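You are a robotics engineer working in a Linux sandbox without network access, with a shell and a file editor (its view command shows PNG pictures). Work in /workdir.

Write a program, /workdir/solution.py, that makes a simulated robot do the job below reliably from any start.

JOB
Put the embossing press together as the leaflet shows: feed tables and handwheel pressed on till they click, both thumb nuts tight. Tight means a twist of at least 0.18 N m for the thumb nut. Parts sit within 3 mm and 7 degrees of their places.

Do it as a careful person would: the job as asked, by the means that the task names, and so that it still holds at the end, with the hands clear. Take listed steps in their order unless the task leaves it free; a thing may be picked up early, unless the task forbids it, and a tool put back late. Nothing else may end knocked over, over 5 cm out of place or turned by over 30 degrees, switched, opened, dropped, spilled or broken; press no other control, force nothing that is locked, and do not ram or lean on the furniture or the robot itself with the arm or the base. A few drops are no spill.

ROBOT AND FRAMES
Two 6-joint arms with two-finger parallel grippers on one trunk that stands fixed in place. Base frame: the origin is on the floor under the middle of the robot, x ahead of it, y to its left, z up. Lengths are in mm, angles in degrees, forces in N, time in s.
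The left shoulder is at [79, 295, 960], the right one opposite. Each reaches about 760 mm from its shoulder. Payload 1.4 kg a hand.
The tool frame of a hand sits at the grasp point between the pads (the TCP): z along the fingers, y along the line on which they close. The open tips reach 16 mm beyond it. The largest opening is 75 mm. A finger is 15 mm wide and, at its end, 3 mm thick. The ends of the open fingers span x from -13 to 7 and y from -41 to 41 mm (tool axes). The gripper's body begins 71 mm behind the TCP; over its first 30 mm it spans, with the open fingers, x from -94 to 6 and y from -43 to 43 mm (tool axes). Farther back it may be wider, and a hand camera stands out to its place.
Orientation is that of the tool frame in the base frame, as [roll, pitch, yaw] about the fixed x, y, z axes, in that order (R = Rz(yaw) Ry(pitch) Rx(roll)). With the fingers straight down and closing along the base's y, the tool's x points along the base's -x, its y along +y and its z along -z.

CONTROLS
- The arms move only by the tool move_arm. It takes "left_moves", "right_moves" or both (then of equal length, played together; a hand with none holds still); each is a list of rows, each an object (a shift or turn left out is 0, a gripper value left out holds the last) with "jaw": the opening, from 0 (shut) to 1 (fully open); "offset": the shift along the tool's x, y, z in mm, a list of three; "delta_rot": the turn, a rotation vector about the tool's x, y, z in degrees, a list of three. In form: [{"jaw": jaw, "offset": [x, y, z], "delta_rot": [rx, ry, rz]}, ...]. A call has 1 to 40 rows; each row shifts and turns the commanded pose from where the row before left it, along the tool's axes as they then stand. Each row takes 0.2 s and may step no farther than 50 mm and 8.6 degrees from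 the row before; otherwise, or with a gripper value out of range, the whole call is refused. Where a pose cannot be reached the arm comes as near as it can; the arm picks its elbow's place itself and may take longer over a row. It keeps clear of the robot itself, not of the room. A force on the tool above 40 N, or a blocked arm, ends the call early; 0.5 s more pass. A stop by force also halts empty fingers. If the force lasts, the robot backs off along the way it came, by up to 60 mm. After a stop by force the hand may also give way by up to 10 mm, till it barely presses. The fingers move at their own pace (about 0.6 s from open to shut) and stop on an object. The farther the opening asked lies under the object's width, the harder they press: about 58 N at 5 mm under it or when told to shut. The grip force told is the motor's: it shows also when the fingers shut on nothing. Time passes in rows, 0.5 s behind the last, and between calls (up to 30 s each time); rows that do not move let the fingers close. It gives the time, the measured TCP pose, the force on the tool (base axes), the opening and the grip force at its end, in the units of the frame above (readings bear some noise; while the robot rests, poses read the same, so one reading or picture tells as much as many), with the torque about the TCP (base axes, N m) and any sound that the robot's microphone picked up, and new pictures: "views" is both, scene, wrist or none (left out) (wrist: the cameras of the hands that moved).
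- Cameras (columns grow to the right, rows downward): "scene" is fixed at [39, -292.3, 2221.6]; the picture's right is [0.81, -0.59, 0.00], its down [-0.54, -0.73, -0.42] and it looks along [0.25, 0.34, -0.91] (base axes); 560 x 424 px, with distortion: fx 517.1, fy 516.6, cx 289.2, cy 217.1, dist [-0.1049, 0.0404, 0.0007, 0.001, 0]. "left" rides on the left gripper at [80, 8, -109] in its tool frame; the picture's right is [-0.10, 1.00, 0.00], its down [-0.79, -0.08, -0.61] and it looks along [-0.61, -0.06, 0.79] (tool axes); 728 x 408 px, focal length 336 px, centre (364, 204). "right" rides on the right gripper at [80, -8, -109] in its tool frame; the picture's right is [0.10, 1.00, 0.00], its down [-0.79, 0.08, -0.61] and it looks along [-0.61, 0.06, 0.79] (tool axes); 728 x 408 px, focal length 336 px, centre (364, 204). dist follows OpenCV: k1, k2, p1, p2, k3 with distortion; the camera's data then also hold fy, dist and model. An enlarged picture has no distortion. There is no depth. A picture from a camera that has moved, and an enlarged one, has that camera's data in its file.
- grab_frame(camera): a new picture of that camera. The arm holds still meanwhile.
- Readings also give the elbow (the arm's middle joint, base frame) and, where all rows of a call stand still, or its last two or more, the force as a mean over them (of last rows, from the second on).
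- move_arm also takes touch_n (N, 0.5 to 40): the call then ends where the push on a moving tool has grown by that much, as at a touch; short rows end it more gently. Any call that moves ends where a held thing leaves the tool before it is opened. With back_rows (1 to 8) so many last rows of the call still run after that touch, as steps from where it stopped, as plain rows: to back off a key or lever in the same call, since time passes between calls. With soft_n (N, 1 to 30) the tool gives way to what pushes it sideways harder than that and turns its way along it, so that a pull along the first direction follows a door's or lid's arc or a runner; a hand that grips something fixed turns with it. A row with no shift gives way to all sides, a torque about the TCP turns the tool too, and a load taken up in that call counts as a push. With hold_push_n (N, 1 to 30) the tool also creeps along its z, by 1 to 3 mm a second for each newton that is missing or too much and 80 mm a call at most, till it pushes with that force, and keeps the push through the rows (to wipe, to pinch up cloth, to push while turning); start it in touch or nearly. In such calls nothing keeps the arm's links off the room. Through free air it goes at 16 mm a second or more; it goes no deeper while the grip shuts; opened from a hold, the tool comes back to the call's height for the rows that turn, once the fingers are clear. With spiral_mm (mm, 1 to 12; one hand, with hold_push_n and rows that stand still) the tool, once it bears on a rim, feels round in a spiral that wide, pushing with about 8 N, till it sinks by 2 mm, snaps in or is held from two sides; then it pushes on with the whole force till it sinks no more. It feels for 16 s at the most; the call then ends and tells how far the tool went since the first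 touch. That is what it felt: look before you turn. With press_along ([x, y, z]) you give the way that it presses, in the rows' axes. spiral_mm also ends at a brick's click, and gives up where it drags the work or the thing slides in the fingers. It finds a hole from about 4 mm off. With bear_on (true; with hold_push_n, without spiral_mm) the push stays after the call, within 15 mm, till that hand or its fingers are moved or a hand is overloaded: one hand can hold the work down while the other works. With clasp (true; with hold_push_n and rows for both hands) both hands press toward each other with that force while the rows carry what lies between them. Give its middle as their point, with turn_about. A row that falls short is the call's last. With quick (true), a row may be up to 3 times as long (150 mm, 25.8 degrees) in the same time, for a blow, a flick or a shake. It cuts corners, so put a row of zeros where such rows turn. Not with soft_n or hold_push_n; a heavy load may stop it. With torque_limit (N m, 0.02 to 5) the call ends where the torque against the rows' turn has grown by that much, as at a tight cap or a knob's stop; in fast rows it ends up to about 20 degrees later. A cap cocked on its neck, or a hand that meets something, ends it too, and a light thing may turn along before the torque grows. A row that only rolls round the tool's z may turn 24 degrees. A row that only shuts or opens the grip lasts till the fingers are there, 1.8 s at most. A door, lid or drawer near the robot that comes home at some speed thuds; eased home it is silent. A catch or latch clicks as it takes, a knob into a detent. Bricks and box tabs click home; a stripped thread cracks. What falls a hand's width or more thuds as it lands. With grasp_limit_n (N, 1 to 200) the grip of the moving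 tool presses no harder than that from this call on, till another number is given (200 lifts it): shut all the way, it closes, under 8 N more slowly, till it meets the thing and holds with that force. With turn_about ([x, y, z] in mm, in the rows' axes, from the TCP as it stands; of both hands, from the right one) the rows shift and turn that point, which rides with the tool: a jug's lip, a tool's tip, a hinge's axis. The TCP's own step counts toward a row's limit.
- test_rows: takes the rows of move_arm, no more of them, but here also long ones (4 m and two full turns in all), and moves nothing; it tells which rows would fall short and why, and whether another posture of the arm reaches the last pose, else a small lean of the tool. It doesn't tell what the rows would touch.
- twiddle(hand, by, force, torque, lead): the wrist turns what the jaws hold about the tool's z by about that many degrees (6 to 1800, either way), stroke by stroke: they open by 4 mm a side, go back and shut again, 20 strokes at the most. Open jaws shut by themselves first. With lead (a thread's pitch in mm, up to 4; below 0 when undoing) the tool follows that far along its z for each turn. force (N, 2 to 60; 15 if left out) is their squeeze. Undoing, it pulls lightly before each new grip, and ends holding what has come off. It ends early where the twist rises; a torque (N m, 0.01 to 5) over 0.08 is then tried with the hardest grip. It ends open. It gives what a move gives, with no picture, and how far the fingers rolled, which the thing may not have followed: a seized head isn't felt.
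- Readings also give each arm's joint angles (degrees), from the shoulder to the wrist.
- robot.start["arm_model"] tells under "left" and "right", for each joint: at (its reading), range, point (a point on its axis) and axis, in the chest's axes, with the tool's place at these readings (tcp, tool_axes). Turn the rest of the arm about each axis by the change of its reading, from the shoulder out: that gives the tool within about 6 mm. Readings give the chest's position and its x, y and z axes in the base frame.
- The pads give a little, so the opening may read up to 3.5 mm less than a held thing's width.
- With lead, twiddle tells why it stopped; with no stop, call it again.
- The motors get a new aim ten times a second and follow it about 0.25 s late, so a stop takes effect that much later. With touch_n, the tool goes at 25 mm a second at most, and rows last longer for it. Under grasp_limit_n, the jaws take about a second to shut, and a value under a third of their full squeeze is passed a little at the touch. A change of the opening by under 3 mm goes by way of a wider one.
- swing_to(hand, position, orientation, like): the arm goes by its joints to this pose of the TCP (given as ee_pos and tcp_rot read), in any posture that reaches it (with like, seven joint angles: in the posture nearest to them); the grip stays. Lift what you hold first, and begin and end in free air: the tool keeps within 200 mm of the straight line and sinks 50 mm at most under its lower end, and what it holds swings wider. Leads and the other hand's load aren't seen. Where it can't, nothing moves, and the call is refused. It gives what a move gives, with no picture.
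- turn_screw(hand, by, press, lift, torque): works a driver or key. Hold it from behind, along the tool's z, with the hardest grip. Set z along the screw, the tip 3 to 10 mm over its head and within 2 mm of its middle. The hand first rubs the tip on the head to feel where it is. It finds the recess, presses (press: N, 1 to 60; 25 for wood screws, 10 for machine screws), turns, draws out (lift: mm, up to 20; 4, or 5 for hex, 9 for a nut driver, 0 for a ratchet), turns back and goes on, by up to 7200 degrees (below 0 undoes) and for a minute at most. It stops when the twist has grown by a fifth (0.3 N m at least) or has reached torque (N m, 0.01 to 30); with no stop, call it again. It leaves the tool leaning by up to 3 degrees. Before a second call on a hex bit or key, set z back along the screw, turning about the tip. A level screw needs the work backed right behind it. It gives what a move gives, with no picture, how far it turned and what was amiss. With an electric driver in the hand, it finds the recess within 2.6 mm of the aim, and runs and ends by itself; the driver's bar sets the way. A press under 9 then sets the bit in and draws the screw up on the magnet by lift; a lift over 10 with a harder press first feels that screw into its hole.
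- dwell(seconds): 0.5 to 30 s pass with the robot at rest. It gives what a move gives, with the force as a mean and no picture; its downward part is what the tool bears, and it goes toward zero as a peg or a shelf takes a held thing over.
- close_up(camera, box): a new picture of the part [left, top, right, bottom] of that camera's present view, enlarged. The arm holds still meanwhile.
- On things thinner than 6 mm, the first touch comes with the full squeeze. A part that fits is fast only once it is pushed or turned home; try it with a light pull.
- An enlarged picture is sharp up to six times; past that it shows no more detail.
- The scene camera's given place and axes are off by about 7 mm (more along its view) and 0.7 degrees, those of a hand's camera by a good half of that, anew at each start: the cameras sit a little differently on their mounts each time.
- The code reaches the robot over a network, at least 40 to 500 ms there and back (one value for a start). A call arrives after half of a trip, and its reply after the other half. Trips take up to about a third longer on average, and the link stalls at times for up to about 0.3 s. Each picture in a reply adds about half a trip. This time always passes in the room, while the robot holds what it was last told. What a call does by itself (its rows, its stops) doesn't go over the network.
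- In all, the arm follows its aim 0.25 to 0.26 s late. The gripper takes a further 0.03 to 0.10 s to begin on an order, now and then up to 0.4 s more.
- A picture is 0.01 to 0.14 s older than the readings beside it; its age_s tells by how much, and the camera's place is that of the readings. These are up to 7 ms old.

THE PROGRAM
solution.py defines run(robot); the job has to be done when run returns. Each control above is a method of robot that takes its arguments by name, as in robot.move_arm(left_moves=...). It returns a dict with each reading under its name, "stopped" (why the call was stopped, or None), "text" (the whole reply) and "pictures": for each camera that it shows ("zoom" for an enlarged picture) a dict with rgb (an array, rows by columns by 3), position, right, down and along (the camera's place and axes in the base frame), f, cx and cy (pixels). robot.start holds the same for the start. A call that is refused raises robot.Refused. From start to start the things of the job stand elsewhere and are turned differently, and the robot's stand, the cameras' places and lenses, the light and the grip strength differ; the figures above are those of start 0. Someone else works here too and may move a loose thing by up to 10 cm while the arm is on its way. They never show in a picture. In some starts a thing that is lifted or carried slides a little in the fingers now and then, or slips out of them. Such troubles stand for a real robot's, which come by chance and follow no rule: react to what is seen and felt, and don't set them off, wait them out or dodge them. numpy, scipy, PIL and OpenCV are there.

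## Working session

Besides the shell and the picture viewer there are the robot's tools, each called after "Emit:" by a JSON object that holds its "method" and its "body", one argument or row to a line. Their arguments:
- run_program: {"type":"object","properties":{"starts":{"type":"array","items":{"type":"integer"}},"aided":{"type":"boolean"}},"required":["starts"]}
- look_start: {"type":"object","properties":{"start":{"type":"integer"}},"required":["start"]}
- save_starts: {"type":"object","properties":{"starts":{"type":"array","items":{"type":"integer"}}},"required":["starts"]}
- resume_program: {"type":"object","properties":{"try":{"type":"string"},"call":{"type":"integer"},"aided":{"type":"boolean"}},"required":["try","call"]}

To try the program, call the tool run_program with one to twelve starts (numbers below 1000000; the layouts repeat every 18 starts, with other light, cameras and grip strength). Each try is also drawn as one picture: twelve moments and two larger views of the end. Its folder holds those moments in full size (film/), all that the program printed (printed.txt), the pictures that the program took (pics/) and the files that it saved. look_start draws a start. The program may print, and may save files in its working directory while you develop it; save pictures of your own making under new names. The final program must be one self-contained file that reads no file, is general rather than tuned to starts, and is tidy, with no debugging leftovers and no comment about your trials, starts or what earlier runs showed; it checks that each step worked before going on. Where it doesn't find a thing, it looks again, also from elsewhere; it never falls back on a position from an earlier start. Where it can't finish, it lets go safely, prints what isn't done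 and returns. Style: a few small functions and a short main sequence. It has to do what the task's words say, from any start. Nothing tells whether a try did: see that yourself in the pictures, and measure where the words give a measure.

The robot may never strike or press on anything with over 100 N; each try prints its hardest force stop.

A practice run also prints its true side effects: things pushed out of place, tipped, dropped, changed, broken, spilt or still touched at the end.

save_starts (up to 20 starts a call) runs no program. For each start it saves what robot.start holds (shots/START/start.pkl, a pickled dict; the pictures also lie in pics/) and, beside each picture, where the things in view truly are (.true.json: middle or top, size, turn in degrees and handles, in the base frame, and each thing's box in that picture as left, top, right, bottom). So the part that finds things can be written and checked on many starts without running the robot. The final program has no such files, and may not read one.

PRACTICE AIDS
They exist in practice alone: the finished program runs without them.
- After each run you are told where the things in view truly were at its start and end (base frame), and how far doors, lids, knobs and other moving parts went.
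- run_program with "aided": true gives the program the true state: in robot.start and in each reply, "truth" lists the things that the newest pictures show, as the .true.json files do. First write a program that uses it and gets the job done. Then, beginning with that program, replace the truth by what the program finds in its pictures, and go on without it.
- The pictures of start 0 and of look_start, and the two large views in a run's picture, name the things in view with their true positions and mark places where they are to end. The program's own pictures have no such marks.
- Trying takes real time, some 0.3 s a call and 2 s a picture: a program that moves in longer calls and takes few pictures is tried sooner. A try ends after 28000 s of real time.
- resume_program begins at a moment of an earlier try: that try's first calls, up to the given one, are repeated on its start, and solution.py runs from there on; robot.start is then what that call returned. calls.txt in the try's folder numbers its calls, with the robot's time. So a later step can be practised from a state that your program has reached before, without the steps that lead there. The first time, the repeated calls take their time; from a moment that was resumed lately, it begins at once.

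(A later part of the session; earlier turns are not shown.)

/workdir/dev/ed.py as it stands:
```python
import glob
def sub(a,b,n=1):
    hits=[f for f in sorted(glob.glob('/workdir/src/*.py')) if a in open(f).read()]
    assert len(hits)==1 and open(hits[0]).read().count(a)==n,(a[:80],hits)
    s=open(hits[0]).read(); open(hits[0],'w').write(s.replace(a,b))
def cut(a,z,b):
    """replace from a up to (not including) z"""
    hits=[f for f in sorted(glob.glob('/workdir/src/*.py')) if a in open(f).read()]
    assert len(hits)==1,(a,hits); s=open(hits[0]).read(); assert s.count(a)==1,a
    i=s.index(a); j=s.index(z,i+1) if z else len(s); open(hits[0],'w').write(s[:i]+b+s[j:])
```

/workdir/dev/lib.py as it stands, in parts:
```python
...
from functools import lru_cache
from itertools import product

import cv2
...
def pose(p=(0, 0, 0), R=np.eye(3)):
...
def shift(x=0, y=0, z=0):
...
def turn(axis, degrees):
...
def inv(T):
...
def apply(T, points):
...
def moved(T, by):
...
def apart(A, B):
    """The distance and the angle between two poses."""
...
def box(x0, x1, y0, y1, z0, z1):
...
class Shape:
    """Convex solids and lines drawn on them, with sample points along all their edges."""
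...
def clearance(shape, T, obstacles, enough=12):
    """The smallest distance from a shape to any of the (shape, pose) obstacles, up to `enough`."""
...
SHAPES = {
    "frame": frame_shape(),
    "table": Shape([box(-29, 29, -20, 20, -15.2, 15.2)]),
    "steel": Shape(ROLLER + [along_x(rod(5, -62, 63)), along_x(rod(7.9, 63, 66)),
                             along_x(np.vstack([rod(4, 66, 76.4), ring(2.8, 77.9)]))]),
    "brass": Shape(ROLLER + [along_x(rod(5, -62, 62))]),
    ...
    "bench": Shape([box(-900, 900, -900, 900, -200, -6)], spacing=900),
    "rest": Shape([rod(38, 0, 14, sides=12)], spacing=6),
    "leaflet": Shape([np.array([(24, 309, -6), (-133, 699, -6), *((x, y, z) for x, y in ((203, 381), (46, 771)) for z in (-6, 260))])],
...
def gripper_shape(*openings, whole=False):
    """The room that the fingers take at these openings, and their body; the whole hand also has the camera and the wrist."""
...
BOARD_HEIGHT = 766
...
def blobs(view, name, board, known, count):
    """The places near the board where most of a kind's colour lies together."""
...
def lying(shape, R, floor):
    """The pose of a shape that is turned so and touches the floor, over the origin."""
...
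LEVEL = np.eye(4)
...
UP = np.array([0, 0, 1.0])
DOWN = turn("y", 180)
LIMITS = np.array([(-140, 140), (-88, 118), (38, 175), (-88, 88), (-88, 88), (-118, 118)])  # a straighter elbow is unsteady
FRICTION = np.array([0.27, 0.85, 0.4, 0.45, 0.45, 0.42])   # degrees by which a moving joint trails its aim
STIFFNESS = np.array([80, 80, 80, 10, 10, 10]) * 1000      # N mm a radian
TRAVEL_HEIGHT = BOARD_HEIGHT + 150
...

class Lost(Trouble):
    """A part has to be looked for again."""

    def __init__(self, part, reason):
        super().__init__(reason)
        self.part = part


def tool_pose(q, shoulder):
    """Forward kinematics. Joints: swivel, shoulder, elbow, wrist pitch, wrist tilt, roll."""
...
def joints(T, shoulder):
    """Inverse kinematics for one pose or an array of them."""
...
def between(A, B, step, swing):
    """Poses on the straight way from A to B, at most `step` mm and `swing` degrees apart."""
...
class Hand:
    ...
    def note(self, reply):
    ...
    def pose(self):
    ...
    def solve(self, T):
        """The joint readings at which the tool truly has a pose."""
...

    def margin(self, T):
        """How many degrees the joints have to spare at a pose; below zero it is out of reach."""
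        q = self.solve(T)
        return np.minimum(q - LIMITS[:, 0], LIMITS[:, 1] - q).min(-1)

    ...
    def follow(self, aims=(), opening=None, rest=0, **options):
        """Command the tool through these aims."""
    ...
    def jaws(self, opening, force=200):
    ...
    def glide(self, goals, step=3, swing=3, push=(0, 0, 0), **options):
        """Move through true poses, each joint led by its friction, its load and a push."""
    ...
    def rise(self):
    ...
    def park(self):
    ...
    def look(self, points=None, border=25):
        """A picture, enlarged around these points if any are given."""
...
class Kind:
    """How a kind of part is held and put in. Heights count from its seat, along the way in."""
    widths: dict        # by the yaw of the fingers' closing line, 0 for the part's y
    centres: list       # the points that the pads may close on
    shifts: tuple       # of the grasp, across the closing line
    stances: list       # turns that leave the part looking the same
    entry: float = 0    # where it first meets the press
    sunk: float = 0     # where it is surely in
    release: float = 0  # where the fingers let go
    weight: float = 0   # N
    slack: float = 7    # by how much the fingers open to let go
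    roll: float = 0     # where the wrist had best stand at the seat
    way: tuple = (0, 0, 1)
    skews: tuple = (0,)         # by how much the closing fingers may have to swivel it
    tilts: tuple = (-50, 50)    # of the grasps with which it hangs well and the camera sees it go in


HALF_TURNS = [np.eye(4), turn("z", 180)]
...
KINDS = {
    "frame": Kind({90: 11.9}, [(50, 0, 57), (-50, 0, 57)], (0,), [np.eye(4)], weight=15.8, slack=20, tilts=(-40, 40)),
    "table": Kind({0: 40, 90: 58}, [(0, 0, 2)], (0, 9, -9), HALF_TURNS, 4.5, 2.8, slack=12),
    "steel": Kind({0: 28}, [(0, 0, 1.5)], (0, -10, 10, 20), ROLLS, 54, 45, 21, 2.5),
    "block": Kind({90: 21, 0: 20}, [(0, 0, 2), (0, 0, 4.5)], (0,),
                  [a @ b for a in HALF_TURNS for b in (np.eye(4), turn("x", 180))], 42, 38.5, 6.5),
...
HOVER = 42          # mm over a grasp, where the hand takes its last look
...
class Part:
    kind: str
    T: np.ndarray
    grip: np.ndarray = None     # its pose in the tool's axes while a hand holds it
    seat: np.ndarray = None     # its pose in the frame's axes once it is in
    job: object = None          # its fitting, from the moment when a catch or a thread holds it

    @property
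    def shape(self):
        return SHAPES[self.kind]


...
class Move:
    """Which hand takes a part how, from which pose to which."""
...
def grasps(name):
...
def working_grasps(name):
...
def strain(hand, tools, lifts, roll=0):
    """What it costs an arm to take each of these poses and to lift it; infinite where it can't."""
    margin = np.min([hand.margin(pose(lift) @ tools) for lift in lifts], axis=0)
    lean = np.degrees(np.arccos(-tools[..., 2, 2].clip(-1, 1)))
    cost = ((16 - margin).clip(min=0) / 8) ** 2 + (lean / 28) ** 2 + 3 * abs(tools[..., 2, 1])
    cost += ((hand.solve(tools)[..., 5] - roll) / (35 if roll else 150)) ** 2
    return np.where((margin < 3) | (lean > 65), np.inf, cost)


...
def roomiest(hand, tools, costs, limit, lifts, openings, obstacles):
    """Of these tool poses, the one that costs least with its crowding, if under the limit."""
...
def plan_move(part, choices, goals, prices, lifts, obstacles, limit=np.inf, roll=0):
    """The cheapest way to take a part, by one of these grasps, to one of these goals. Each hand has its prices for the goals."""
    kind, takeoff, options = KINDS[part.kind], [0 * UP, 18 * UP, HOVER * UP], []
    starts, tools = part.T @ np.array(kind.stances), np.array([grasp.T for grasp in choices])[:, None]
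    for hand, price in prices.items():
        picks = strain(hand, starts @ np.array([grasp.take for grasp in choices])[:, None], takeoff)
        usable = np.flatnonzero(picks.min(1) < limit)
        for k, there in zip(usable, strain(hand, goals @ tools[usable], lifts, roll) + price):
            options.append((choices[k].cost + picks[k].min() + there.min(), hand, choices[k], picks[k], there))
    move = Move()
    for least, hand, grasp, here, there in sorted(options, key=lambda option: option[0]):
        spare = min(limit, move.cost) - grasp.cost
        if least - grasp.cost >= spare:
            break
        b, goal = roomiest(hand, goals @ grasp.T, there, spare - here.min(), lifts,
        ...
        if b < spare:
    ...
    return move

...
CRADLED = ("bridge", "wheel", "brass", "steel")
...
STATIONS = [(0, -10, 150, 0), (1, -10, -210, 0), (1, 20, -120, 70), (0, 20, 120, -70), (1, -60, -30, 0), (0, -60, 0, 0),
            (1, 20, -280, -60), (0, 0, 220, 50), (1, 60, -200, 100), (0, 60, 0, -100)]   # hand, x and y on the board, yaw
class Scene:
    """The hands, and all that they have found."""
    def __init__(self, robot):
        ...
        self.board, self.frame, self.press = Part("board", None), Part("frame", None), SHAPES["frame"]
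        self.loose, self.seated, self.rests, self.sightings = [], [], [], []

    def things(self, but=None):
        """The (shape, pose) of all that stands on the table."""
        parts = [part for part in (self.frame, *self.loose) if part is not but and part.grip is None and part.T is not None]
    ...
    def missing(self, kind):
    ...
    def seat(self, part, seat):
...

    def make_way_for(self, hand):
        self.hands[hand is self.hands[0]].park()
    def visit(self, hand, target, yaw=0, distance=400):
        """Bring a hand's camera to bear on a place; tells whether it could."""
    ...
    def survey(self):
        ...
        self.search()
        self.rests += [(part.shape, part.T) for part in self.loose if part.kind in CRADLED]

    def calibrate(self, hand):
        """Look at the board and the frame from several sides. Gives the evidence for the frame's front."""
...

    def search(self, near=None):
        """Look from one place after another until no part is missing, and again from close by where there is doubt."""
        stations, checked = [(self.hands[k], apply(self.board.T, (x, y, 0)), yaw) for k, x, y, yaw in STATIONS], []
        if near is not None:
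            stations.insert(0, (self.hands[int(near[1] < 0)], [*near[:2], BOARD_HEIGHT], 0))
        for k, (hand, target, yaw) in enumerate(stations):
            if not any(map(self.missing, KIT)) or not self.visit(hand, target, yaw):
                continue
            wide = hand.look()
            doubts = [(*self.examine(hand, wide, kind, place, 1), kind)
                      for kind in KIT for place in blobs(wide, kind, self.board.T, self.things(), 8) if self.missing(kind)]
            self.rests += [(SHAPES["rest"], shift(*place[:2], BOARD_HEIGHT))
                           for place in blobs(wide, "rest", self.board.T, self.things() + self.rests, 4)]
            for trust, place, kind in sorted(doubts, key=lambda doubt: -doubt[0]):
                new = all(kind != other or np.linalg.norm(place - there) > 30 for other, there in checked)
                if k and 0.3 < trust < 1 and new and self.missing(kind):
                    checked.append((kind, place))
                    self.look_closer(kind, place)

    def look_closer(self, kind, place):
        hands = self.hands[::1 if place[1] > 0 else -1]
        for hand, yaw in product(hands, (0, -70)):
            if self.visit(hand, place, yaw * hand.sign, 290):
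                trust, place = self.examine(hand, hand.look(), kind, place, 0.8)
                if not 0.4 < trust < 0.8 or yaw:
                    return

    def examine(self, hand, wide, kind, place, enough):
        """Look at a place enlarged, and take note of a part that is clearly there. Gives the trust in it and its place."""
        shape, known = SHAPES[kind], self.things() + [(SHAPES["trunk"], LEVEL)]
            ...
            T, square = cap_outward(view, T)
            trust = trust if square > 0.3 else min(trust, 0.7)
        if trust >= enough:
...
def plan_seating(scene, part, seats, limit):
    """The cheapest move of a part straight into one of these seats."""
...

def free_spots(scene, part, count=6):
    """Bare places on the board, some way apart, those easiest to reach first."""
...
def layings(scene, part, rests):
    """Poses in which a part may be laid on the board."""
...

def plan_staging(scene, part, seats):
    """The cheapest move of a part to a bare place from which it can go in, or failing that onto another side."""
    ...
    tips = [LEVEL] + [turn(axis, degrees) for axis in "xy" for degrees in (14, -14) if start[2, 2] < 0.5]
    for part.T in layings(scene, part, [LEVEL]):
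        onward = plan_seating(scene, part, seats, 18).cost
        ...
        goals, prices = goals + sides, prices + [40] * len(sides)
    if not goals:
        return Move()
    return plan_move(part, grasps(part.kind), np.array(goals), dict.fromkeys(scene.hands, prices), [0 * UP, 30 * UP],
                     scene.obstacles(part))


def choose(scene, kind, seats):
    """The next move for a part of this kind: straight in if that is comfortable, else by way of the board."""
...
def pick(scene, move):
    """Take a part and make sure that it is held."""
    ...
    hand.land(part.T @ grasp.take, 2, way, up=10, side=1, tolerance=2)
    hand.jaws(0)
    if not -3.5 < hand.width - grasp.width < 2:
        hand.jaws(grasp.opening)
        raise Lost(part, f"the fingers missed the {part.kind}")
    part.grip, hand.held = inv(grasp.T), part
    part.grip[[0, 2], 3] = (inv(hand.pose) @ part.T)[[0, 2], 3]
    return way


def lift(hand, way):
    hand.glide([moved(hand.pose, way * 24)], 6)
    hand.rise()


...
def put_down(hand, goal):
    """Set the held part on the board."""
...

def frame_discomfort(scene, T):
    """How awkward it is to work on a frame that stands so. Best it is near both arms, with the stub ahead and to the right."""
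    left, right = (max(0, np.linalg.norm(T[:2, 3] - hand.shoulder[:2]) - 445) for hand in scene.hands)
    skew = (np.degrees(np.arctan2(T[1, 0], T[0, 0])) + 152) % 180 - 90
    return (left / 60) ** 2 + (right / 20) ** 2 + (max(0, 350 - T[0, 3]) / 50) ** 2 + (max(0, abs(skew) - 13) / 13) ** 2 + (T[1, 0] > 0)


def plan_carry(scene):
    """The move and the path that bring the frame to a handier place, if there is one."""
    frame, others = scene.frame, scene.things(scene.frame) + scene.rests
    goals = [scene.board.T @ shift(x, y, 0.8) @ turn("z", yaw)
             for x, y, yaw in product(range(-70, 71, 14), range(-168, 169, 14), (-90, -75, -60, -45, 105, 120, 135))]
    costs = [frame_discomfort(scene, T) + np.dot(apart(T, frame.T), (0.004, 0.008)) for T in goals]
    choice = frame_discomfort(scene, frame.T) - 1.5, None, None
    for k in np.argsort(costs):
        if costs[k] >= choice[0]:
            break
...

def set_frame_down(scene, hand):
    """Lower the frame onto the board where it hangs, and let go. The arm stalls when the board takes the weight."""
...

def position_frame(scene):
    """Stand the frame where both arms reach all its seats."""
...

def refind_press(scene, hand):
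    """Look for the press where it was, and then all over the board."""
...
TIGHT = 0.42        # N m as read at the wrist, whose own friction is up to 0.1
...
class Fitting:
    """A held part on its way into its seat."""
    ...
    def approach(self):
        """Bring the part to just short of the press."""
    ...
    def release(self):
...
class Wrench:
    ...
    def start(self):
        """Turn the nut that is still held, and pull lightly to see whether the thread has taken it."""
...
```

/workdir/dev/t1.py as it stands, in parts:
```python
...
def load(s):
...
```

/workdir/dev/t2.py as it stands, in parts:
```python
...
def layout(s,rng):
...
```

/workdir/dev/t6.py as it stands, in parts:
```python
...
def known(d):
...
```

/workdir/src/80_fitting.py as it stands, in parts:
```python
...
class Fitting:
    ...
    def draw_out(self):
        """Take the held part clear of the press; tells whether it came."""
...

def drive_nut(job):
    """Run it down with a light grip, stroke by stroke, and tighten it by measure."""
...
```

```bash
cd /workdir && cat > src/90_main.py <<'E'


# ---------------------------------------------------------------- the job

@dataclass
class Step:
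    """A step of the leaflet: `insert` ends with the part let go in the press, `finish` makes sure of it."""
    title: str
    kind: str
    insert: Callable
    finish: Callable
    seats: list


def both(seat):
    return [seat, turn("z", 180) @ seat]


STEPS = [Step("feed tables", "table", insert_table, click_table, both(shift(0, 37.1, 27.5))),
         Step("steel roller", "steel", insert_roller, confirm, [shift(z=30.2)]),
         Step("bearing blocks", "block", insert_loosely, confirm, both(shift(50, 0, 44.7))),
         Step("brass roller", "brass", insert_roller, confirm, [shift(z=59.2)]),
         Step("bridge bar", "bridge", insert_loosely, confirm, [shift(z=77.2)]),
         Step("thumb nuts", "nut", start_nut, drive_nut, both(shift(50, 13.5, 95.2))),
         Step("handwheel", "wheel", insert_wheel, confirm_click, [shift(75, 0, 30.2)])]


def free_seats(scene, step):
    return [seat for seat in step.seats if all(apart(seat, part.seat)[0] > 5 for part in scene.seated)]


def install(scene, step):
    """One move: a part goes into a free seat, or to where it can be taken better. Tells whether the step is done."""
    if not scene.job:
        move = choose(scene, step.kind, free_seats(scene, step))
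        lift(move.hand, pick(scene, move))
        if move.seat is None:
            put_down(move.hand, move.goal)
            return False
        scene.job = Fitting(scene, move)
        scene.job.approach()
        step.insert(scene.job)
    step.finish(scene.job)
    scene.seat(scene.job.part, scene.job.seat)
    scene.job = None
    return not free_seats(scene, step)


def free_hand(scene, hand):
    """Let go of whatever a hand holds, where it is safe, and lift the hand clear."""
    hand.note(hand.robot.dwell(seconds=0.5))
    part = hand.held
    if part is scene.frame:
        set_frame_down(scene, hand)
    elif part and hand.empty:
        hand.held = part.grip = None
        if not hand.clicked:
            scene.forget(part)
    elif part and scene.job and not scene.job.draw_out():
        scene.job.release()
    elif part:
        scene.job = None
        lay_down(scene, hand)
    elif hand.pose[2, 3] < TRAVEL_HEIGHT - 15 and scene.job:
        hand.jaws(scene.job.grasp.opening)
    hand.rise()


def recover(scene):
    """Get back to a state that is known."""
    trouble, hand = scene.trouble, min(scene.hands, key=lambda hand: hand.parked)
    where = hand.pose[:3, 3]
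    if isinstance(trouble, Misfit):
        scene.job = None
    if isinstance(trouble, Lost):
        scene.forget(trouble.part)
    for arm in scene.hands:
        free_hand(scene, arm)
    if scene.frame.T is not None:
        refind_press(scene, hand)
        scene.search(where)
    scene.trouble = None


def persist(scene, action, tries):
    """Repeat an action until it reports that its work is done, with a recovery after each trouble."""
    for _ in range(tries):
        try:
            if scene.trouble:
                recover(scene)
            if action():
                return True
        except Trouble as trouble:
            print(f"Trouble: {trouble}.")
            scene.trouble = trouble
    return False


def withdraw(scene):
    for hand in scene.hands:
        for _ in range(3):
            with suppress(Trouble):
                if not hand.parked:
                    free_hand(scene, hand)
                    hand.park()


def run(robot):
    scene, todo = Scene(robot), list(STEPS)
    found = persist(scene, scene.survey, 3)
    while found and todo:
        if todo[0].kind in ("table", "steel"):
            persist(scene, lambda: position_frame(scene), 6)
        if not persist(scene, lambda: install(scene, todo[0]), 14):
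            break
        todo.pop(0)
    withdraw(scene)
    print(f"Not done: {', '.join(step.title for step in todo)}." if todo else "The press is put together.")
E
cat > dev/p3.py <<'E'
from ed import *
sub('from itertools import product\n','from itertools import islice, product\nfrom typing import Callable\n')
cut('    hand.jaws(0)\n    while hand.torque[2] < TIGHT','def drive_nut','''    hand.jaws(0)
    T, lead = hand.pose, joints(hand.aim, hand.shoulder) - hand.q
    while hand.margin(T, STRETCHED) > 6 and apart(T, hand.pose)[1] < 10:
        degrees = np.clip((TIGHT + 0.05 - hand.torque[2]) / np.radians(STIFFNESS[5] / 1000), 0.7, 2.5)
        T = stud @ turn("z", -degrees) @ inv(stud) @ T
        hand.follow([tool_pose(hand.solve(T) + lead, hand.shoulder)], rest=1)
        if hand.torque[2] > TIGHT:
            hand.glide([hand.pose] * 2)
            return True
    return False


''')
sub('while hand.margin(T, STRETCHED) > 6 and','while hand.margin(T, STRETCHED) > 3 and')
sub('''(-118, 118)])  # a straighter elbow is unsteady
''','''(-118, 118)])  # a straighter elbow is unsteady
STRETCHED = np.where(LIMITS == 38, 28, LIMITS)      # where nothing else reaches
''')
sub('''    def margin(self, T):''','''    def margin(self, T, limits=LIMITS):''')
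sub('np.minimum(q - LIMITS[:, 0], LIMITS[:, 1] - q).min(-1)','np.minimum(q - limits[:, 0], limits[:, 1] - q).min(-1)')
sub('''    margin = np.min([hand.margin(pose(lift) @ tools) for lift in lifts], axis=0)
''','''    poses = np.array([pose(lift) @ tools for lift in lifts])
    margin, least = (hand.margin(poses, limits).min(0) for limits in (LIMITS, STRETCHED))
''')
sub('np.where((margin < 3) | (lean > 65), np.inf, cost)','np.where((least < 3) | (lean > 65), np.inf, cost)')
sub('''class Lost(Trouble):''','''class Misfit(Trouble):
    """A part has to be taken out of the press again."""


class Lost(Trouble):''')
sub('''    job: object = None          # its fitting, from the moment when a catch or a thread holds it
''','')
sub('''        for k, there in zip(usable, strain(hand, goals @ tools[usable], lifts, roll) + price):
''','''        costs = strain(hand, goals @ tools[usable], lifts, roll) + price
        for twist in (-roll, -2 * roll) if roll else ():
            costs += 8 * (hand.margin(goals @ turn("z", -twist) @ tools[usable]) < 3)
        for k, there in zip(usable, costs):
''')
sub('    roll: float = 0     # where the wrist had best stand at the seat\n','    roll: float = 0     # where the wrist had best stand at the seat, to turn it from there\n')
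# scene
sub('''        self.loose, self.seated, self.rests, self.sightings = [], [], [], []
''','''        self.loose, self.seated, self.rests, self.sightings = [], [], [], []
        self.job = self.trouble = None      # the fitting under way, and what has yet to be mended
        self.vain = 0                       # searches in a row that left a part missing
''')
sub('''    def make_way_for(self, hand):''','''    def forget(self, part):
        if part in self.loose and part.grip is None:
            self.loose.remove(part)
            self.job = None

    def make_way_for(self, hand):''')
sub('''        self.rests += [(part.shape, part.T) for part in self.loose if part.kind in CRADLED]
''','''        self.rests += [(part.shape, part.T) for part in self.loose if part.kind in CRADLED]
        return True
''')
cut('    def search(self, near=None):','    def look_closer','''    def search(self, near=None):
        """Look from one place after another until no part is missing, and again from close by where there is doubt."""
        aside = 25 * ((self.vain + 1) % 3 - 1)
        stations = [(self.hands[k], apply(self.board.T, (x + aside, y - aside, 0)), yaw + aside) for k, x, y, yaw in STATIONS]
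        if near is not None:
            stations.insert(0, (self.hands[int(near[1] < 0)], [*near[:2], BOARD_HEIGHT], aside))
        doubts, checked = [], []
        for k, (hand, target, yaw) in enumerate(stations):
            if any(map(self.missing, KIT)) and self.visit(hand, target, yaw):
                doubts += self.scan(hand)
            least = 0.3 if k == len(stations) - 1 else 0.45 if k > 3 else 0.65 if k else 1
            for trust, place, kind in sorted(doubts, key=lambda doubt: -doubt[0]):
                new = all(kind != other or np.linalg.norm(place - there) > 30 for other, there in checked)
                if least < trust < 1 and new and self.missing(kind):
                    checked.append((kind, place))
                    self.look_closer(kind, place)
        self.vain = (self.vain + 1) * any(map(self.missing, KIT))

    def scan(self, hand):
        """Examine all that has the colour of a missing part in a hand's view."""
        wide = hand.look()
        doubts = [(*self.examine(hand, wide, kind, place, 1), kind)
                  for kind in KIT for place in blobs(wide, kind, self.board.T, self.things(), 8) if self.missing(kind)]
        self.rests += [(SHAPES["rest"], shift(*place[:2], BOARD_HEIGHT))
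                       for place in blobs(wide, "rest", self.board.T, self.things() + self.rests, 4)]
        return doubts

''')
sub('''        hands = self.hands[::1 if place[1] > 0 else -1]
''','''        hands, enough = self.hands[::1 if place[1] > 0 else -1], max(0.6, 0.8 - 0.07 * self.vain)
''')
sub('''kind, place, 0.8)
                if not 0.4 < trust < 0.8 or yaw:''','''kind, place, enough)
                if not 0.4 < trust < enough or yaw:''')
sub('trust if square > 0.3 else min(trust, 0.7)','trust if square > 0.3 else min(trust, 0.66)')
# handling
cut('def free_spots','def plan_staging','''def layings(scene, part, rests=(LEVEL,), others=()):
    """Poses in which a part may be laid on the bare board: some way apart, in front of the robot or toward its own side."""
    taken, side = [*scene.things(part), *scene.rests, *others], 200 * np.sign(part.T[1, 3])
    spots = apply(scene.board.T, list(product(range(-80, 81, 20), range(-240, 241, 20), [0])))
    yaw, poses = np.degrees(np.arctan2(scene.frame.T[1, 0], scene.frame.T[0, 0])), []
    for aside, rest in product((0, 45, -45, 90), rests):
        T, chosen = lying(part.shape, turn("z", yaw + aside) @ rest, 0), []
        room = np.array([clearance(part.shape, moved(T, spot), taken, 45) for spot in spots])
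        room = np.minimum(room, np.linalg.norm(spots - scene.frame.T[:3, 3], axis=1) - 80 - min(part.shape.half[:2]))
        for y in (0, side) * 3:
            cost = (45 - room).clip(min=0) * 6 + np.linalg.norm(spots[:, :2] - [340, y], axis=1)
            chosen += islice((spots[k] for k in np.argsort(cost)
                              if room[k] > 10 and all(np.linalg.norm(spots[k] - spot) > 50 for spot in chosen)), 1)
        poses += [moved(T, spot) for spot in chosen]
    return poses


''')
sub('for part.T in layings(scene, part, [LEVEL]):','for part.T in layings(scene, part):')
sub('''    part.grip, hand.held = inv(grasp.T), part
''','''    part.grip, hand.held, hand.heard = inv(grasp.T), part, ""
''')
sub('''def frame_discomfort''','''def lay_down(scene, hand):
    """Set the held part on a bare place, upright if it can be, else the way it hangs."""
    hand.rise()
    part, hanging = hand.held, pose(R=(hand.pose @ hand.held.grip)[:3, :3])
    for rest, stances in ((LEVEL, KINDS[part.kind].stances), (hanging, [LEVEL])):
        goals = np.array([T @ stance for T in layings(scene, part, [rest]) for stance in stances]).reshape(-1, 4, 4)
        tools = goals @ inv(part.grip)
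        _, k = roomiest(hand, tools, strain(hand, tools, [0 * UP, 30 * UP]), np.inf, [0 * UP], (round(hand.width) + 14,), scene.obstacles())
        if k is not None:
            return put_down(hand, goals[k])
    put_down(hand, part.T)


def frame_discomfort''')
cut('def plan_carry','def set_frame_down','''def hindrance(scene, T, ignored):
    """What it costs that a frame that stands so keeps the hands from far parts."""
    far = [part for part in scene.loose if part not in ignored
           and all(np.linalg.norm(part.T[:2, 3] - hand.shoulder[:2]) > 560 for hand in scene.hands)]
    obstacles = [(SHAPES["bench"], scene.board.T), (SHAPES["berth"], T)]
    return sum(15 * (not plan_move(part, grasps(part.kind), part.T @ np.array(KINDS[part.kind].stances),
                                   dict.fromkeys(scene.hands, 0), [0 * UP], obstacles).hand) for part in far)


def plan_carry(scene, ignored=()):
    """The cost, the move and the path that bring the frame to a handier place, if there is one."""
    frame, fixed = scene.frame, [(SHAPES[name], scene.board.T) for name in ("bench", "board", "leaflet")]
    parts = [(part.shape, part.T) for part in scene.loose if part not in ignored]
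    goals = [scene.board.T @ shift(x, y, 0.8) @ turn("z", yaw)
             for x, y, yaw in product(range(-77, 78, 14), range(-168, 169, 14), (-90, -75, -60, -45, 105, 120, 135))]
    costs = [frame_discomfort(scene, T) + np.dot(apart(T, frame.T), (0.004, 0.008)) for T in goals]
    choice = frame_discomfort(scene, frame.T) + hindrance(scene, frame.T, ()) - 1.5, None, None
    for k in np.argsort(costs):
        if costs[k] >= choice[0]:
            break
        room = clearance(frame.shape, goals[k], parts + scene.rests, 45)
        cost = costs[k] + ((45 - room) / 16) ** 2
        if room > 8 and cost < choice[0] - 0.2 and (cost := cost + hindrance(scene, goals[k], ())) < choice[0] - 0.2:
            move = plan_move(frame, working_grasps("frame"), goals[k][None], dict.fromkeys(scene.hands, 0), [0 * UP, 30 * UP],
                             fixed + parts)
            for height in (8, 25, 42, 60) if move.hand else ():
                path = [moved(T, UP * height) for T in [frame.T, *between(frame.T, goals[k], 11, 6)]]
                if (move.hand.margin(np.array(path) @ move.grasp.T).min() > 3
                        and all(clearance(frame.shape, T, parts + scene.rests, 6) >= 6 for T in path[1:])):
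                    choice = cost, move, path
                    break
    return choice


def plan_clearing(scene, cost):
    """The move that takes a small part out of the frame's way, if that gains enough against this cost."""
    small = [part for part in scene.loose if part.shape.radius < 25]
    least, carry, _ = plan_carry(scene, small)
    if not small or not carry or least > cost - 4:
        return Move()
    berth = [(SHAPES["berth"], carry.goal)]
    part = min(small, key=lambda part: clearance(part.shape, part.T, berth, 60))
    goals = np.array([T @ stance for T in layings(scene, part, others=berth) for stance in KINDS[part.kind].stances])
    return plan_move(part, grasps(part.kind), goals, dict.fromkeys(scene.hands, 0), [0 * UP, 30 * UP],
                     scene.obstacles(part)) if len(goals) else Move()


''')
sub('def hindrance(scene, T, ignored):','def hindrance(scene, T):')
sub('''for part in scene.loose if part not in ignored
           and all(np''','''for part in scene.loose if all(np''')
sub('hindrance(scene, frame.T, ())','hindrance(scene, frame.T)')
sub('hindrance(scene, goals[k], ())','hindrance(scene, goals[k])')
cut('def position_frame','def refind_press','''def carry_frame(scene, move, path):
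    hand = move.hand
    pick(scene, move)
    tools = [T @ inv(scene.frame.grip) for T in path]
    tools[0] = moved(hand.pose, path[0][:3, 3] - move.start[:3, 3])
    with suppress(Trouble):
        hand.glide([hand.pose, hand.pose, tools[0], *tools, moved(tools[-1], move.goal[:3, 3] - path[-1][:3, 3])], 12, 7)
    set_frame_down(scene, hand)
    refind_press(scene, hand)


def position_frame(scene):
    """One move toward a place where the arms reach all the frame's seats. Tells whether it stands well enough."""
    cost, carry, path = plan_carry(scene)
    clearing = plan_clearing(scene, cost) if scene.seated else Move()
    if clearing.hand:
        lift(clearing.hand, pick(scene, clearing))
        put_down(clearing.hand, clearing.goal)
    elif carry:
        carry_frame(scene, carry, path)
    return not (clearing.hand or carry)


''')
sub('''    "rest": Shape(''','''    "berth": Shape([box(-68, 68, -72, 72, 0, 46), box(-62, 62, -28, 28, 46, 102)], spacing=5),     # the frame with room to spare
    "rest": Shape(''')
E
cd dev && python3 p3.py && cat > t4.py <<'E'
"""offline: whole plan on true layouts"""
from t2 import layout
from t1 import *
def settle(m): m.part.T=moved(lying(m.part.shape,turn('z',np.degrees(np.arctan2(m.goal[1,0],m.goal[0,0]))),766),[*m.goal[:2,3],0]) if abs(m.goal[2,2])>.9 else m.goal
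def sim(s,rng):
    H,B,F,P=layout(s,rng); r,_=load(s); sc=Scene(r); sc.board.T=B; sc.frame.T=F; sc.loose=P; t=time.time()
    sc.rests=[(SHAPES['rest'],B@shift(75,-195))]+[(p.shape,p.T) for p in P if p.kind in CRADLED]
    out=[f'{s:2d} {F[:2,3].round()}']
    for step in STEPS:
        kind=step.kind
        for i in range(6) if kind in('table','steel') else ():
            c,m,path=plan_carry(sc); cl=plan_clearing(sc,c) if sc.seated else Move()
            if cl.hand: out.append(f'CLEAR {cl.part.kind}{cl.goal[:2,3].round()}'); settle(cl)
            elif m: sc.frame.T=m.goal; out.append(f'CARRY {m.hand.side[0]}{m.grasp.tilt} c{m.cost:.0f} {m.goal[:2,3].round()} y{np.degrees(np.arctan2(m.goal[1,0],m.goal[0,0])):.0f} d{c:.0f} ({time.time()-t:.0f}s)')
            else: break
        for i in range(7):
            free=free_seats(sc,step)
            if not free: break
            try: m=choose(sc,kind,free)
            except Trouble as e: out.append('FAIL '+kind); sc.seat([p for p in sc.loose if p.kind==kind][0],free[0]); continue
            el=min(m.hand.solve(T)[2] for T in (m.start@m.grasp.take,m.goal@m.grasp.T))
            out.append(f'{"BR" if kind=="bridge" else kind[:2]}{">" if m.seat is None else " "}{m.hand.side[0]}{m.cost:.0f}'+(f'e{el:.0f}' if el<45 else ''))
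            if m.seat is None: settle(m)
            else: sc.seat(m.part,m.seat)
    print('|'.join(out),round(time.time()-t),flush=True)
for s in map(int,sys.argv[1:]): sim(s,np.random.default_rng(s))
E
cat ../src/[0-9]*.py > lib.py; (timeout 550 python3 t4.py 2 3 9 13 > t4a.txt 2>&1 &  timeout 550 python3 t4.py 16 15 0 7 > t4b.txt 2>&1; wait); cat t4a.txt t4b.txt
```

```text
 2 [590. -46.]|CARRY r-30 c3 [468. -36.] y-45 d12 (1s)|ta l3|ta l4|st l7|bl r3|bl>r16|bl r5|br l12e44|BR>r5|BR r1|nu r6|nu r57|wh r4 18
 3 [573. -43.]|CARRY r-30 c4 [ 418. -190.] y-75 d10 (1s)|ta r0|ta r3|CARRY r0 c0 [418. -36.] y-60 d1 (2s)|st l4|bl r4|bl>r13e42|bl r3|br l5|BR r4|nu r2|nu r12e41|wh r1 17
 9 [ 530. -112.]|CARRY r0 c1 [368.  12.] y-75 d7 (2s)|ta l1|ta r3|st l4|bl r3|bl r7|br l1|BR r0|nu r1|nu>r17|nu r2|wh r1 24
13 [519.  -1.]|CARRY l-20 c1 [480. -56.] y-75 d12 (2s)|ta l3|ta r6|CLEAR block[365. 140.]|CARRY r-10 c0 [368. -70.] y-75 d1 (11s)|st l4|bl r3|bl l3|br l1|BR r0|nu r1|nu r4|wh r1 16
16 [505.  60.]|CARRY l0 c0 [468.  50.] y-75 d37 (11s)|ta l4|ta l5e43|st l4|bl r6|bl>r15|bl l7|br l6|BR>r16|BR r3|nu>r8|nu l5|FAIL nut|wh r1 78
15 [ 528. -113.]|CARRY r0 c8 [ 466. -114.] y-45 d9 (2s)|ta r2|ta r6|CARRY r0 c0 [368. -30.] y-60 d3 (5s)|st l4|bl r3|bl>r9|bl r3|br l1|BR r1|nu r1|nu r12|wh r1 20
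 0 [480. 100.]|CARRY l-10 c1 [438.  44.] y-45 d17 (2s)|ta l0|ta r7|CARRY l0 c0 [368.  44.] y-75 d3 (8s)|st l4|bl r5|bl r12|br l1|BR r3|nu r1|nu r4|wh r1 12
 7 [562. 147.]|CARRY l-20 c1 [368. -26.] y-75 d2 (0s)|ta l0|ta l4|st l4|bl l3|bl r5|br l1|BR r1|nu l1|nu r4|wh r1 8
```

```bash
cd /workdir/dev && cat > p4.py <<'E'
from ed import *
cut('def frame_discomfort','def plan_carry','''def frame_discomfort(scene, T):
    """How awkward it is to work on a frame that stands so. Best it is near both arms, with the stub ahead and to the right."""
    spans = np.linalg.norm(apply(T, [(0, 0, 0), (50, 13.5, 0), (-50, -13.5, 0)])[:, None, :2] - [hand.shoulder[:2] for hand in scene.hands], axis=2)
    skew = (np.degrees(np.arctan2(T[1, 0], T[0, 0])) + 152) % 180 - 90
    excess = np.r_[(spans[0] - 445) / [60, 20], (spans[1:].min(1) - 465) / 12, (350 - T[0, 3]) / 50, (abs(skew) - 13) / 13]
    return (excess.clip(min=0) ** 2).sum() + (T[1, 0] > 0)


def shut_off(scene, part, T):
    """Whether a frame that stands so keeps the hands from a far part."""
    return (all(np.linalg.norm(part.T[:2, 3] - hand.shoulder[:2]) > 560 for hand in scene.hands)
            and not plan_move(part, grasps(part.kind), part.T @ np.array(KINDS[part.kind].stances), dict.fromkeys(scene.hands, 0),
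                              [0 * UP], [(SHAPES["bench"], scene.board.T), (SHAPES["berth"], T)]).hand)


''')
sub('''    parts = [(part.shape, part.T) for part in scene.loose if part not in ignored]
''','''    parts = [(part.shape, part.T) for part in scene.loose if part not in ignored]

    def hindrance(T):
        return 15 * sum(shut_off(scene, part, T) for part in scene.loose if part not in ignored)

''')
sub('hindrance(scene, frame.T)','hindrance(frame.T)')
sub('hindrance(scene, goals[k])','hindrance(goals[k])')
cut('    berth = [(SHAPES["berth"], carry.goal)]','def set_frame_down','''    berth, moves = [(SHAPES["berth"], carry.goal)], [Move()]
    for part in small:
        if clearance(part.shape, part.T, berth, 20) < 20 or shut_off(scene, part, carry.goal):
            goals = [T @ stance for T in layings(scene, part, others=berth) for stance in KINDS[part.kind].stances]
            moves.append(plan_move(part, grasps(part.kind), goals, dict.fromkeys(scene.hands, 0), [0 * UP, 30 * UP], scene.obstacles(part)))
    return min(moves, key=lambda move: move.cost)


''')
sub('''    kind, takeoff, options = KINDS[part.kind], [0 * UP, 18 * UP, HOVER * UP], []
''','''    kind, goals, takeoff, options = KINDS[part.kind], np.reshape(goals, (-1, 4, 4)), [0 * UP, 18 * UP, HOVER * UP], []
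''')
sub('''    for hand, price in prices.items():
''','''    for hand, price in prices.items() if len(goals) else ():
''')
sub('''    if not goals:
        return Move()
    return plan_move(part, grasps(part.kind), np.array(goals), dict.fromkeys(scene.hands, prices), [0 * UP, 30 * UP],
                     scene.obstacles(part))
''','''    return plan_move(part, grasps(part.kind), goals, dict.fromkeys(scene.hands, prices), [0 * UP, 30 * UP], scene.obstacles(part))
''')
sub('goals[k][None], dict','goals[k], dict')
E
python3 p4.py; cat ../src/[0-9]*.py > lib.py; (timeout 570 python3 t4.py 2 3 9 13 1 4 5 6 8 > t4a.txt 2>&1 &  timeout 570 python3 t4.py 16 15 0 7 10 11 12 14 17 > t4b.txt 2>&1; wait); cat t4a.txt t4b.txt
```

```text
 2 [590. -46.]|CARRY r-30 c3 [468. -36.] y-90 d16 (1s)|ta l3|ta r4|CARRY r-10 c0 [468. -78.] y-75 d5 (3s)|st l10|bl r3|bl>r16|bl r3|br>l9|br r3|BR>r5|BR r0|nu r3|nu r7|wh r1 46
 3 [573. -43.]|CARRY r-30 c4 [ 418. -190.] y-75 d10 (1s)|ta r0|ta r3|CARRY r0 c0 [418. -36.] y-60 d1 (2s)|st l4|bl r4|bl>r13e42|bl r3|br l5|BR r4|nu r2|nu r12e41|wh r1 17
 9 [ 530. -112.]|CARRY r0 c1 [368.  12.] y-75 d7 (2s)|ta l1|ta r3|st l4|bl r3|bl r7|br l1|BR r0|nu r1|nu>r17|nu r2|wh r1 26
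13 [519.  -1.]|CARRY l-20 c1 [480. -56.] y-75 d20 (3s)|ta l3|ta r6|CLEAR block[ 365. -140.]|CLEAR block[365. 140.]|CARRY r-10 c0 [382. -14.] y-75 d0 (23s)|st l4|bl r3|bl l3|br l1|BR r0|nu r1|nu r12|wh r1 29
 1 [501.  65.]|CARRY l-10 c0 [332. -48.] y105 d3 (1s)|ta l0|ta l1|st l4|bl r3|bl l3|br l1|BR r0|nu r1|nu r1|wh r1 9
 4 [445. -24.]|CARRY l-30 c3 [416. -36.] y-75 d2 (1s)|ta l2|ta r3|st l4|bl r3|bl r4|br l1|BR r0|nu r1|nu r1|wh r1 9
 5 [407.  69.]|CARRY l0 c0 [346.  50.] y-60 d3 (2s)|ta l0|ta l7|st l4|bl l4|bl r4|br l1|BR r1|nu r1|nu l2|wh r1 14
 6 [465.  30.]|CARRY r-10 c1 [388.   8.] y-60 d2 (1s)|ta l0|ta l1|st l4|bl l3|bl r3|br l1|BR r0|nu r1|nu r2|wh r1 9
 8 [449.  24.]|CARRY r-10 c0 [388.   8.] y-45 d2 (1s)|ta l1|ta l4|st l4|bl l3|bl>r9|bl r4|br l1|BR r0|nu r1|nu r2|wh r1 27
16 [505.  60.]|CARRY l-10 c0 [468.   8.] y-90 d53 (4s)|ta l4|ta l7|CLEAR block[ 465. -190.]|CLEAR block[ 465. -190.]|CLEAR block[ 465. -190.]|CLEAR block[ 465. -190.]|CLEAR block[ 465. -190.]|CLEAR block[ 465. -190.]|st l6|bl r4|FAIL block|br l6|FAIL bridge|nu r11e43|nu>r11|nu l2|wh r3 97
15 [ 528. -113.]|CARRY r0 c4 [ 452. -114.] y-45 d10 (2s)|ta r2|ta r3|st l9|bl r5|bl>r10|bl r3|br r13|BR r1|nu r1|nu r13|wh r2 27
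 0 [480. 100.]|CARRY l-10 c1 [438.  44.] y-45 d30 (2s)|ta l0|ta r7|CARRY l0 c0 [368.  44.] y-75 d3 (9s)|st l4|bl r5|bl r12|br l1|BR r3|nu r1|nu r4|wh r1 17
 7 [562. 147.]|CARRY l-20 c1 [368. -26.] y-75 d2 (0s)|ta l0|ta l4|st l4|bl l3|bl r5|br l1|BR r1|nu l1|nu r4|wh r1 12
10 [514.  89.]|CARRY l-10 c1 [382. -26.] y-45 d3 (1s)|ta l0|ta l1|st l4|bl l3|bl r5|br l1|BR r1|nu r1|nu r4|wh r1 9
11 [389.  58.]|CARRY l0 c0 [368.  22.] y-75 d0 (0s)|ta l0|ta l4|st l4|bl r3|bl l4|br l1|BR r0|nu r1|nu l2|wh r1 8
12 [380.   0.]|ta r3|ta>l3|ta l3|st l4|bl r4|bl l6|br l1|BR r0|nu r1|nu>l8|nu l1|wh r4 42
14 [437. -38.]|CARRY l-30 c3 [408. -36.] y-75 d2 (1s)|ta l2|ta r2|st l4|bl r3|bl>r10|bl l3|br l1|BR r1|nu r1|nu r1|wh r1 15
17 [430. -50.]|ta r1|ta l3|CARRY r0 c0 [346. -64.] y-75 d1 (2s)|st l4|bl r4|bl l4|br l0|BR r0|nu r1|nu r4|wh r1 8
```

```bash
cd /workdir/dev && cat > p5.py <<'E'
from ed import *
cut('    berth, moves = [(SHAPES["berth"], carry.goal)], [Move()]','def set_frame_down','''    berth, moves = [(SHAPES["berth"], carry.goal)], [Move()]
    for part in small:
        if clearance(part.shape, part.T, berth, 20) < 20 or shut_off(scene, part, carry.goal):
            goals = [T @ stance for T in layings(scene, part, others=berth) if clearance(part.shape, T, berth, 30) >= 30
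                     for stance in KINDS[part.kind].stances]
            moves.append(plan_move(part, grasps(part.kind), goals, dict.fromkeys(scene.hands, 0), [0 * UP, 30 * UP], scene.obstacles(part)))
    return min(moves, key=lambda move: move.cost)


''')
sub('least > cost - 4:','least > cost - (4 if scene.seated else 20):')
sub('plan_clearing(scene, cost) if scene.seated else Move()','plan_clearing(scene, cost)')
sub('hand.margin(goals @ turn("z", -twist) @ tools[usable]) < 3','hand.margin(goals @ turn("z", -twist) @ tools[usable], STRETCHED) < 8')
E
python3 p5.py; cat ../src/[0-9]*.py > lib.py; sed -i 's/cl=plan_clearing(sc,c) if sc.seated else Move()/cl=plan_clearing(sc,c)/' t4.py
python3 - <<'E'
s=open('t4.py').read()
s=s.replace("+(f'e{el:.0f}' if el<45 else ''))","+(f'e{el:.0f}' if el<45 else '')+(det(sc,m) if m.cost>9 else ''))")
s=s.replace("def sim(","""def det(sc,m):
    o=[]
    for T in (m.start@m.grasp.take,m.goal@m.grasp.T):
        o.append(f'lean{np.degrees(np.arccos(-T[2,2])):.0f} m{m.hand.margin(T):.0f} room{clearance(gripper_shape(m.grasp.width,m.grasp.opening,whole=True),T,sc.obstacles(m.part),9):.0f}')
    return f'(t{m.grasp.tilt} g{m.grasp.cost:.0f} '+'/'.join(o)+')'
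def sim(""")
open('t4.py','w').write(s)
E
(timeout 570 python3 t4.py 2 3 9 13 > t4a.txt 2>&1 &  timeout 570 python3 t4.py 16 15 0 > t4b.txt 2>&1; wait); cat t4a.txt t4b.txt
```

```text
 2 [590. -46.]|CARRY r-30 c3 [468. -36.] y-90 d16 (1s)|ta l3|ta r4|CARRY r-10 c0 [468. -78.] y-75 d5 (4s)|st l10(t-30 g0 lean30 m20 room7/lean30 m25 room-8)|bl r3|bl>r16(t50 g0 lean40 m15 room2/lean36 m13 room5)|bl r3|br>l9(t20 g0 lean23 m11 room3/lean20 m24 room7)|br r3|BR>r5|BR r0|nu r3|nu r7|wh r1 45
 3 [573. -43.]|CARRY r-30 c4 [ 418. -190.] y-75 d10 (2s)|ta r0|ta r3|CARRY r0 c0 [418. -36.] y-60 d1 (4s)|st l4|bl r4|bl>r13e42(t0 g2 lean30 m4 room4/lean0 m43 room8)|bl r3|br l5|BR r4|nu r2|nu r12e41(t-20 g0 lean20 m3 room3/lean20 m18 room3)|wh r1 20
 9 [ 530. -112.]|CARRY r0 c1 [368.  12.] y-75 d7 (3s)|ta l1|ta r3|st l4|bl r3|bl r7|br l1|BR r0|nu r1|nu>r17(t-30 g2 lean19 m7 room1/lean30 m46 room5)|nu r2|wh r1 32
13 [519.  -1.]|CARRY l-20 c1 [480. -56.] y-75 d20 (5s)|ta l3|ta r6|CLEAR block[ 365. -140.]|CLEAR block[365. 140.]|CARRY r-10 c0 [382. -14.] y-75 d0 (24s)|st l4|bl r3|bl l3|br l1|BR r0|nu r1|nu r12(t10 g2 lean22 m30 room5/lean10 m28 room7)|wh r1 28
16 [505.  60.]|CLEAR nut[485. 250.]|CARRY l-20 c1 [468. -62.] y-75 d38 (22s)|ta l3|ta l8|st l9|bl r6|FAIL block|br l11(t-20 g0 lean23 m14 room2/lean23 m23 room4)|FAIL bridge|nu r3|nu>l13(t0 g0 lean0 m31 room5/lean0 m22 room5)|nu r12e40(t-20 g0 lean20 m2 room3/lean20 m18 room3)|wh r1 58
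15 [ 528. -113.]|CARRY r0 c4 [ 452. -114.] y-45 d10 (4s)|ta r2|ta r3|st l9(t-30 g0 lean30 m53 room7/lean30 m25 room-8)|bl r5|bl>r10(t-10 g2 lean31 m26 room4/lean10 m46 room6)|bl r3|br r13(t-30 g0 lean32 m13 room1/lean30 m42 room6)|BR r1|nu r1|nu r13(t10 g0 lean22 m28 room3/lean10 m14 room4)|wh r2 28
 0 [480. 100.]|CLEAR nut[ 365. -140.]|CARRY l-10 c0 [368. -12.] y-75 d1 (6s)|ta l0|ta l1|st l4|bl r5|bl r12(t-30 g2 lean30 m8 room4/lean30 m64 room-3)|br l1|BR r2|nu r1|nu r3|wh r1 12
```

```bash
cd /workdir/dev && cat > z5.py <<'E'
from t2 import layout
from t1 import *
s=16;H,B,F,P=layout(s,np.random.default_rng(s)); r,tr=load(s); sc=Scene(r); sc.board.T=B; sc.frame.T=F; sc.loose=P
far=[p for p in P if all(np.linalg.norm(p.T[:2, 3] - h.shoulder[:2]) > 560 for h in sc.hands)]
print([(p.kind,p.T[:2,3]) for p in far],[shut_off(sc,p,F) for p in far], F)
for yaw in (-45,-60,-75,-90):
    print(yaw,[f'{y}:'+''.join(p.kind[1] if shut_off(sc,p,T) else '.' for p in far)+f'{frame_discomfort(sc,T):.0f}' for y in range(-118,120,20) for T in [shift(468,y,766.8)@turn('z',yaw)]])
sc.frame.T=shift(468,-62,766.8)@turn('z',-75); sc.loose=[p for p in P if p.kind in('bridge','wheel')]; sc.rests=[(SHAPES['rest'],B@shift(75,-195))]+[(p.shape,p.T) for p in P if p.kind in CRADLED]
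b=sc.loose[0]; T0=b.T
for T in layings(sc,b):
    b.T=T; on=plan_seating(sc,b,STEPS[4].seats,30).cost; b.T=T0
    print(T[:2,3],round(np.degrees(np.arctan2(T[1,0],T[0,0]))),round(on,1),round(plan_move(b,grasps('bridge'),T@np.array(HALF_TURNS),dict.fromkeys(sc.hands,0),[0*UP,30*UP],sc.obstacles(b)).cost,1),end=' | ')
E
python3 z5.py
```

```text
[('block', array([619., -38.])), ('bridge', array([ 620., -145.]))] [True, True] [[  0.6   0.8   0.  505. ]
 [ -0.8   0.6   0.   60. ]
 [  0.    0.    1.  765.6]
 [  0.    0.    0.    1. ]]
-45 ['-118:lr7', '-98:lr8', '-78:lr10', '-58:lr14', '-38:lr21', '-18:lr29', '2:lr41', '22:lr55', '42:lr53', '62:lr50', '82:.r50', '102:.r52']
-60 ['-118:lr5', '-98:lr5', '-78:lr6', '-58:lr9', '-38:lr15', '-18:lr21', '2:lr30', '22:lr43', '42:lr52', '62:.r48', '82:.r48', '102:.r51']
-75 ['-118:lr5', '-98:lr5', '-78:lr4', '-58:lr7', '-38:lr11', '-18:lr14', '2:lr22', '22:lr32', '42:lr45', '62:.r45', '82:.r45', '102:.r48']
-90 ['-118:lr7', '-98:lr6', '-78:lr7', '-58:lr11', '-38:lr11', '-18:lr12', '2:lr17', '22:lr25', '42:.r37', '62:.r41', '82:.r42', '102:.r46']
[465. 130.] -75 inf inf | [585.  30.] -75 inf inf | [465. 190.] -75 inf inf | [625.  70.] -75 inf inf | [465. 250.] -75 inf inf | [545.  70.] -75 inf inf | [465. 130.] -30 11.2 inf | [625.  30.] -30 inf inf | [525.  90.] -30 inf inf | [585.  70.] -30 inf inf | [465. 190.] -30 inf inf | [625. -30.] -30 inf inf | [465. 110.] -120 inf 11.7 | [625.  50.] -120 inf inf | [465. 170.] -120 inf 11.5 | [585.  90.] -120 inf inf | [465. 290.] -120 inf inf | [465. 230.] -120 inf 11.6 | [465.  90.] 15 inf 11.5 | [625.  30.] 15 inf inf | [545.  90.] 15 inf 11.5 | [625.  90.] 15 inf inf | [505.  50.] 15 inf inf | [625. -30.] 15 inf 11.7 | 
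```

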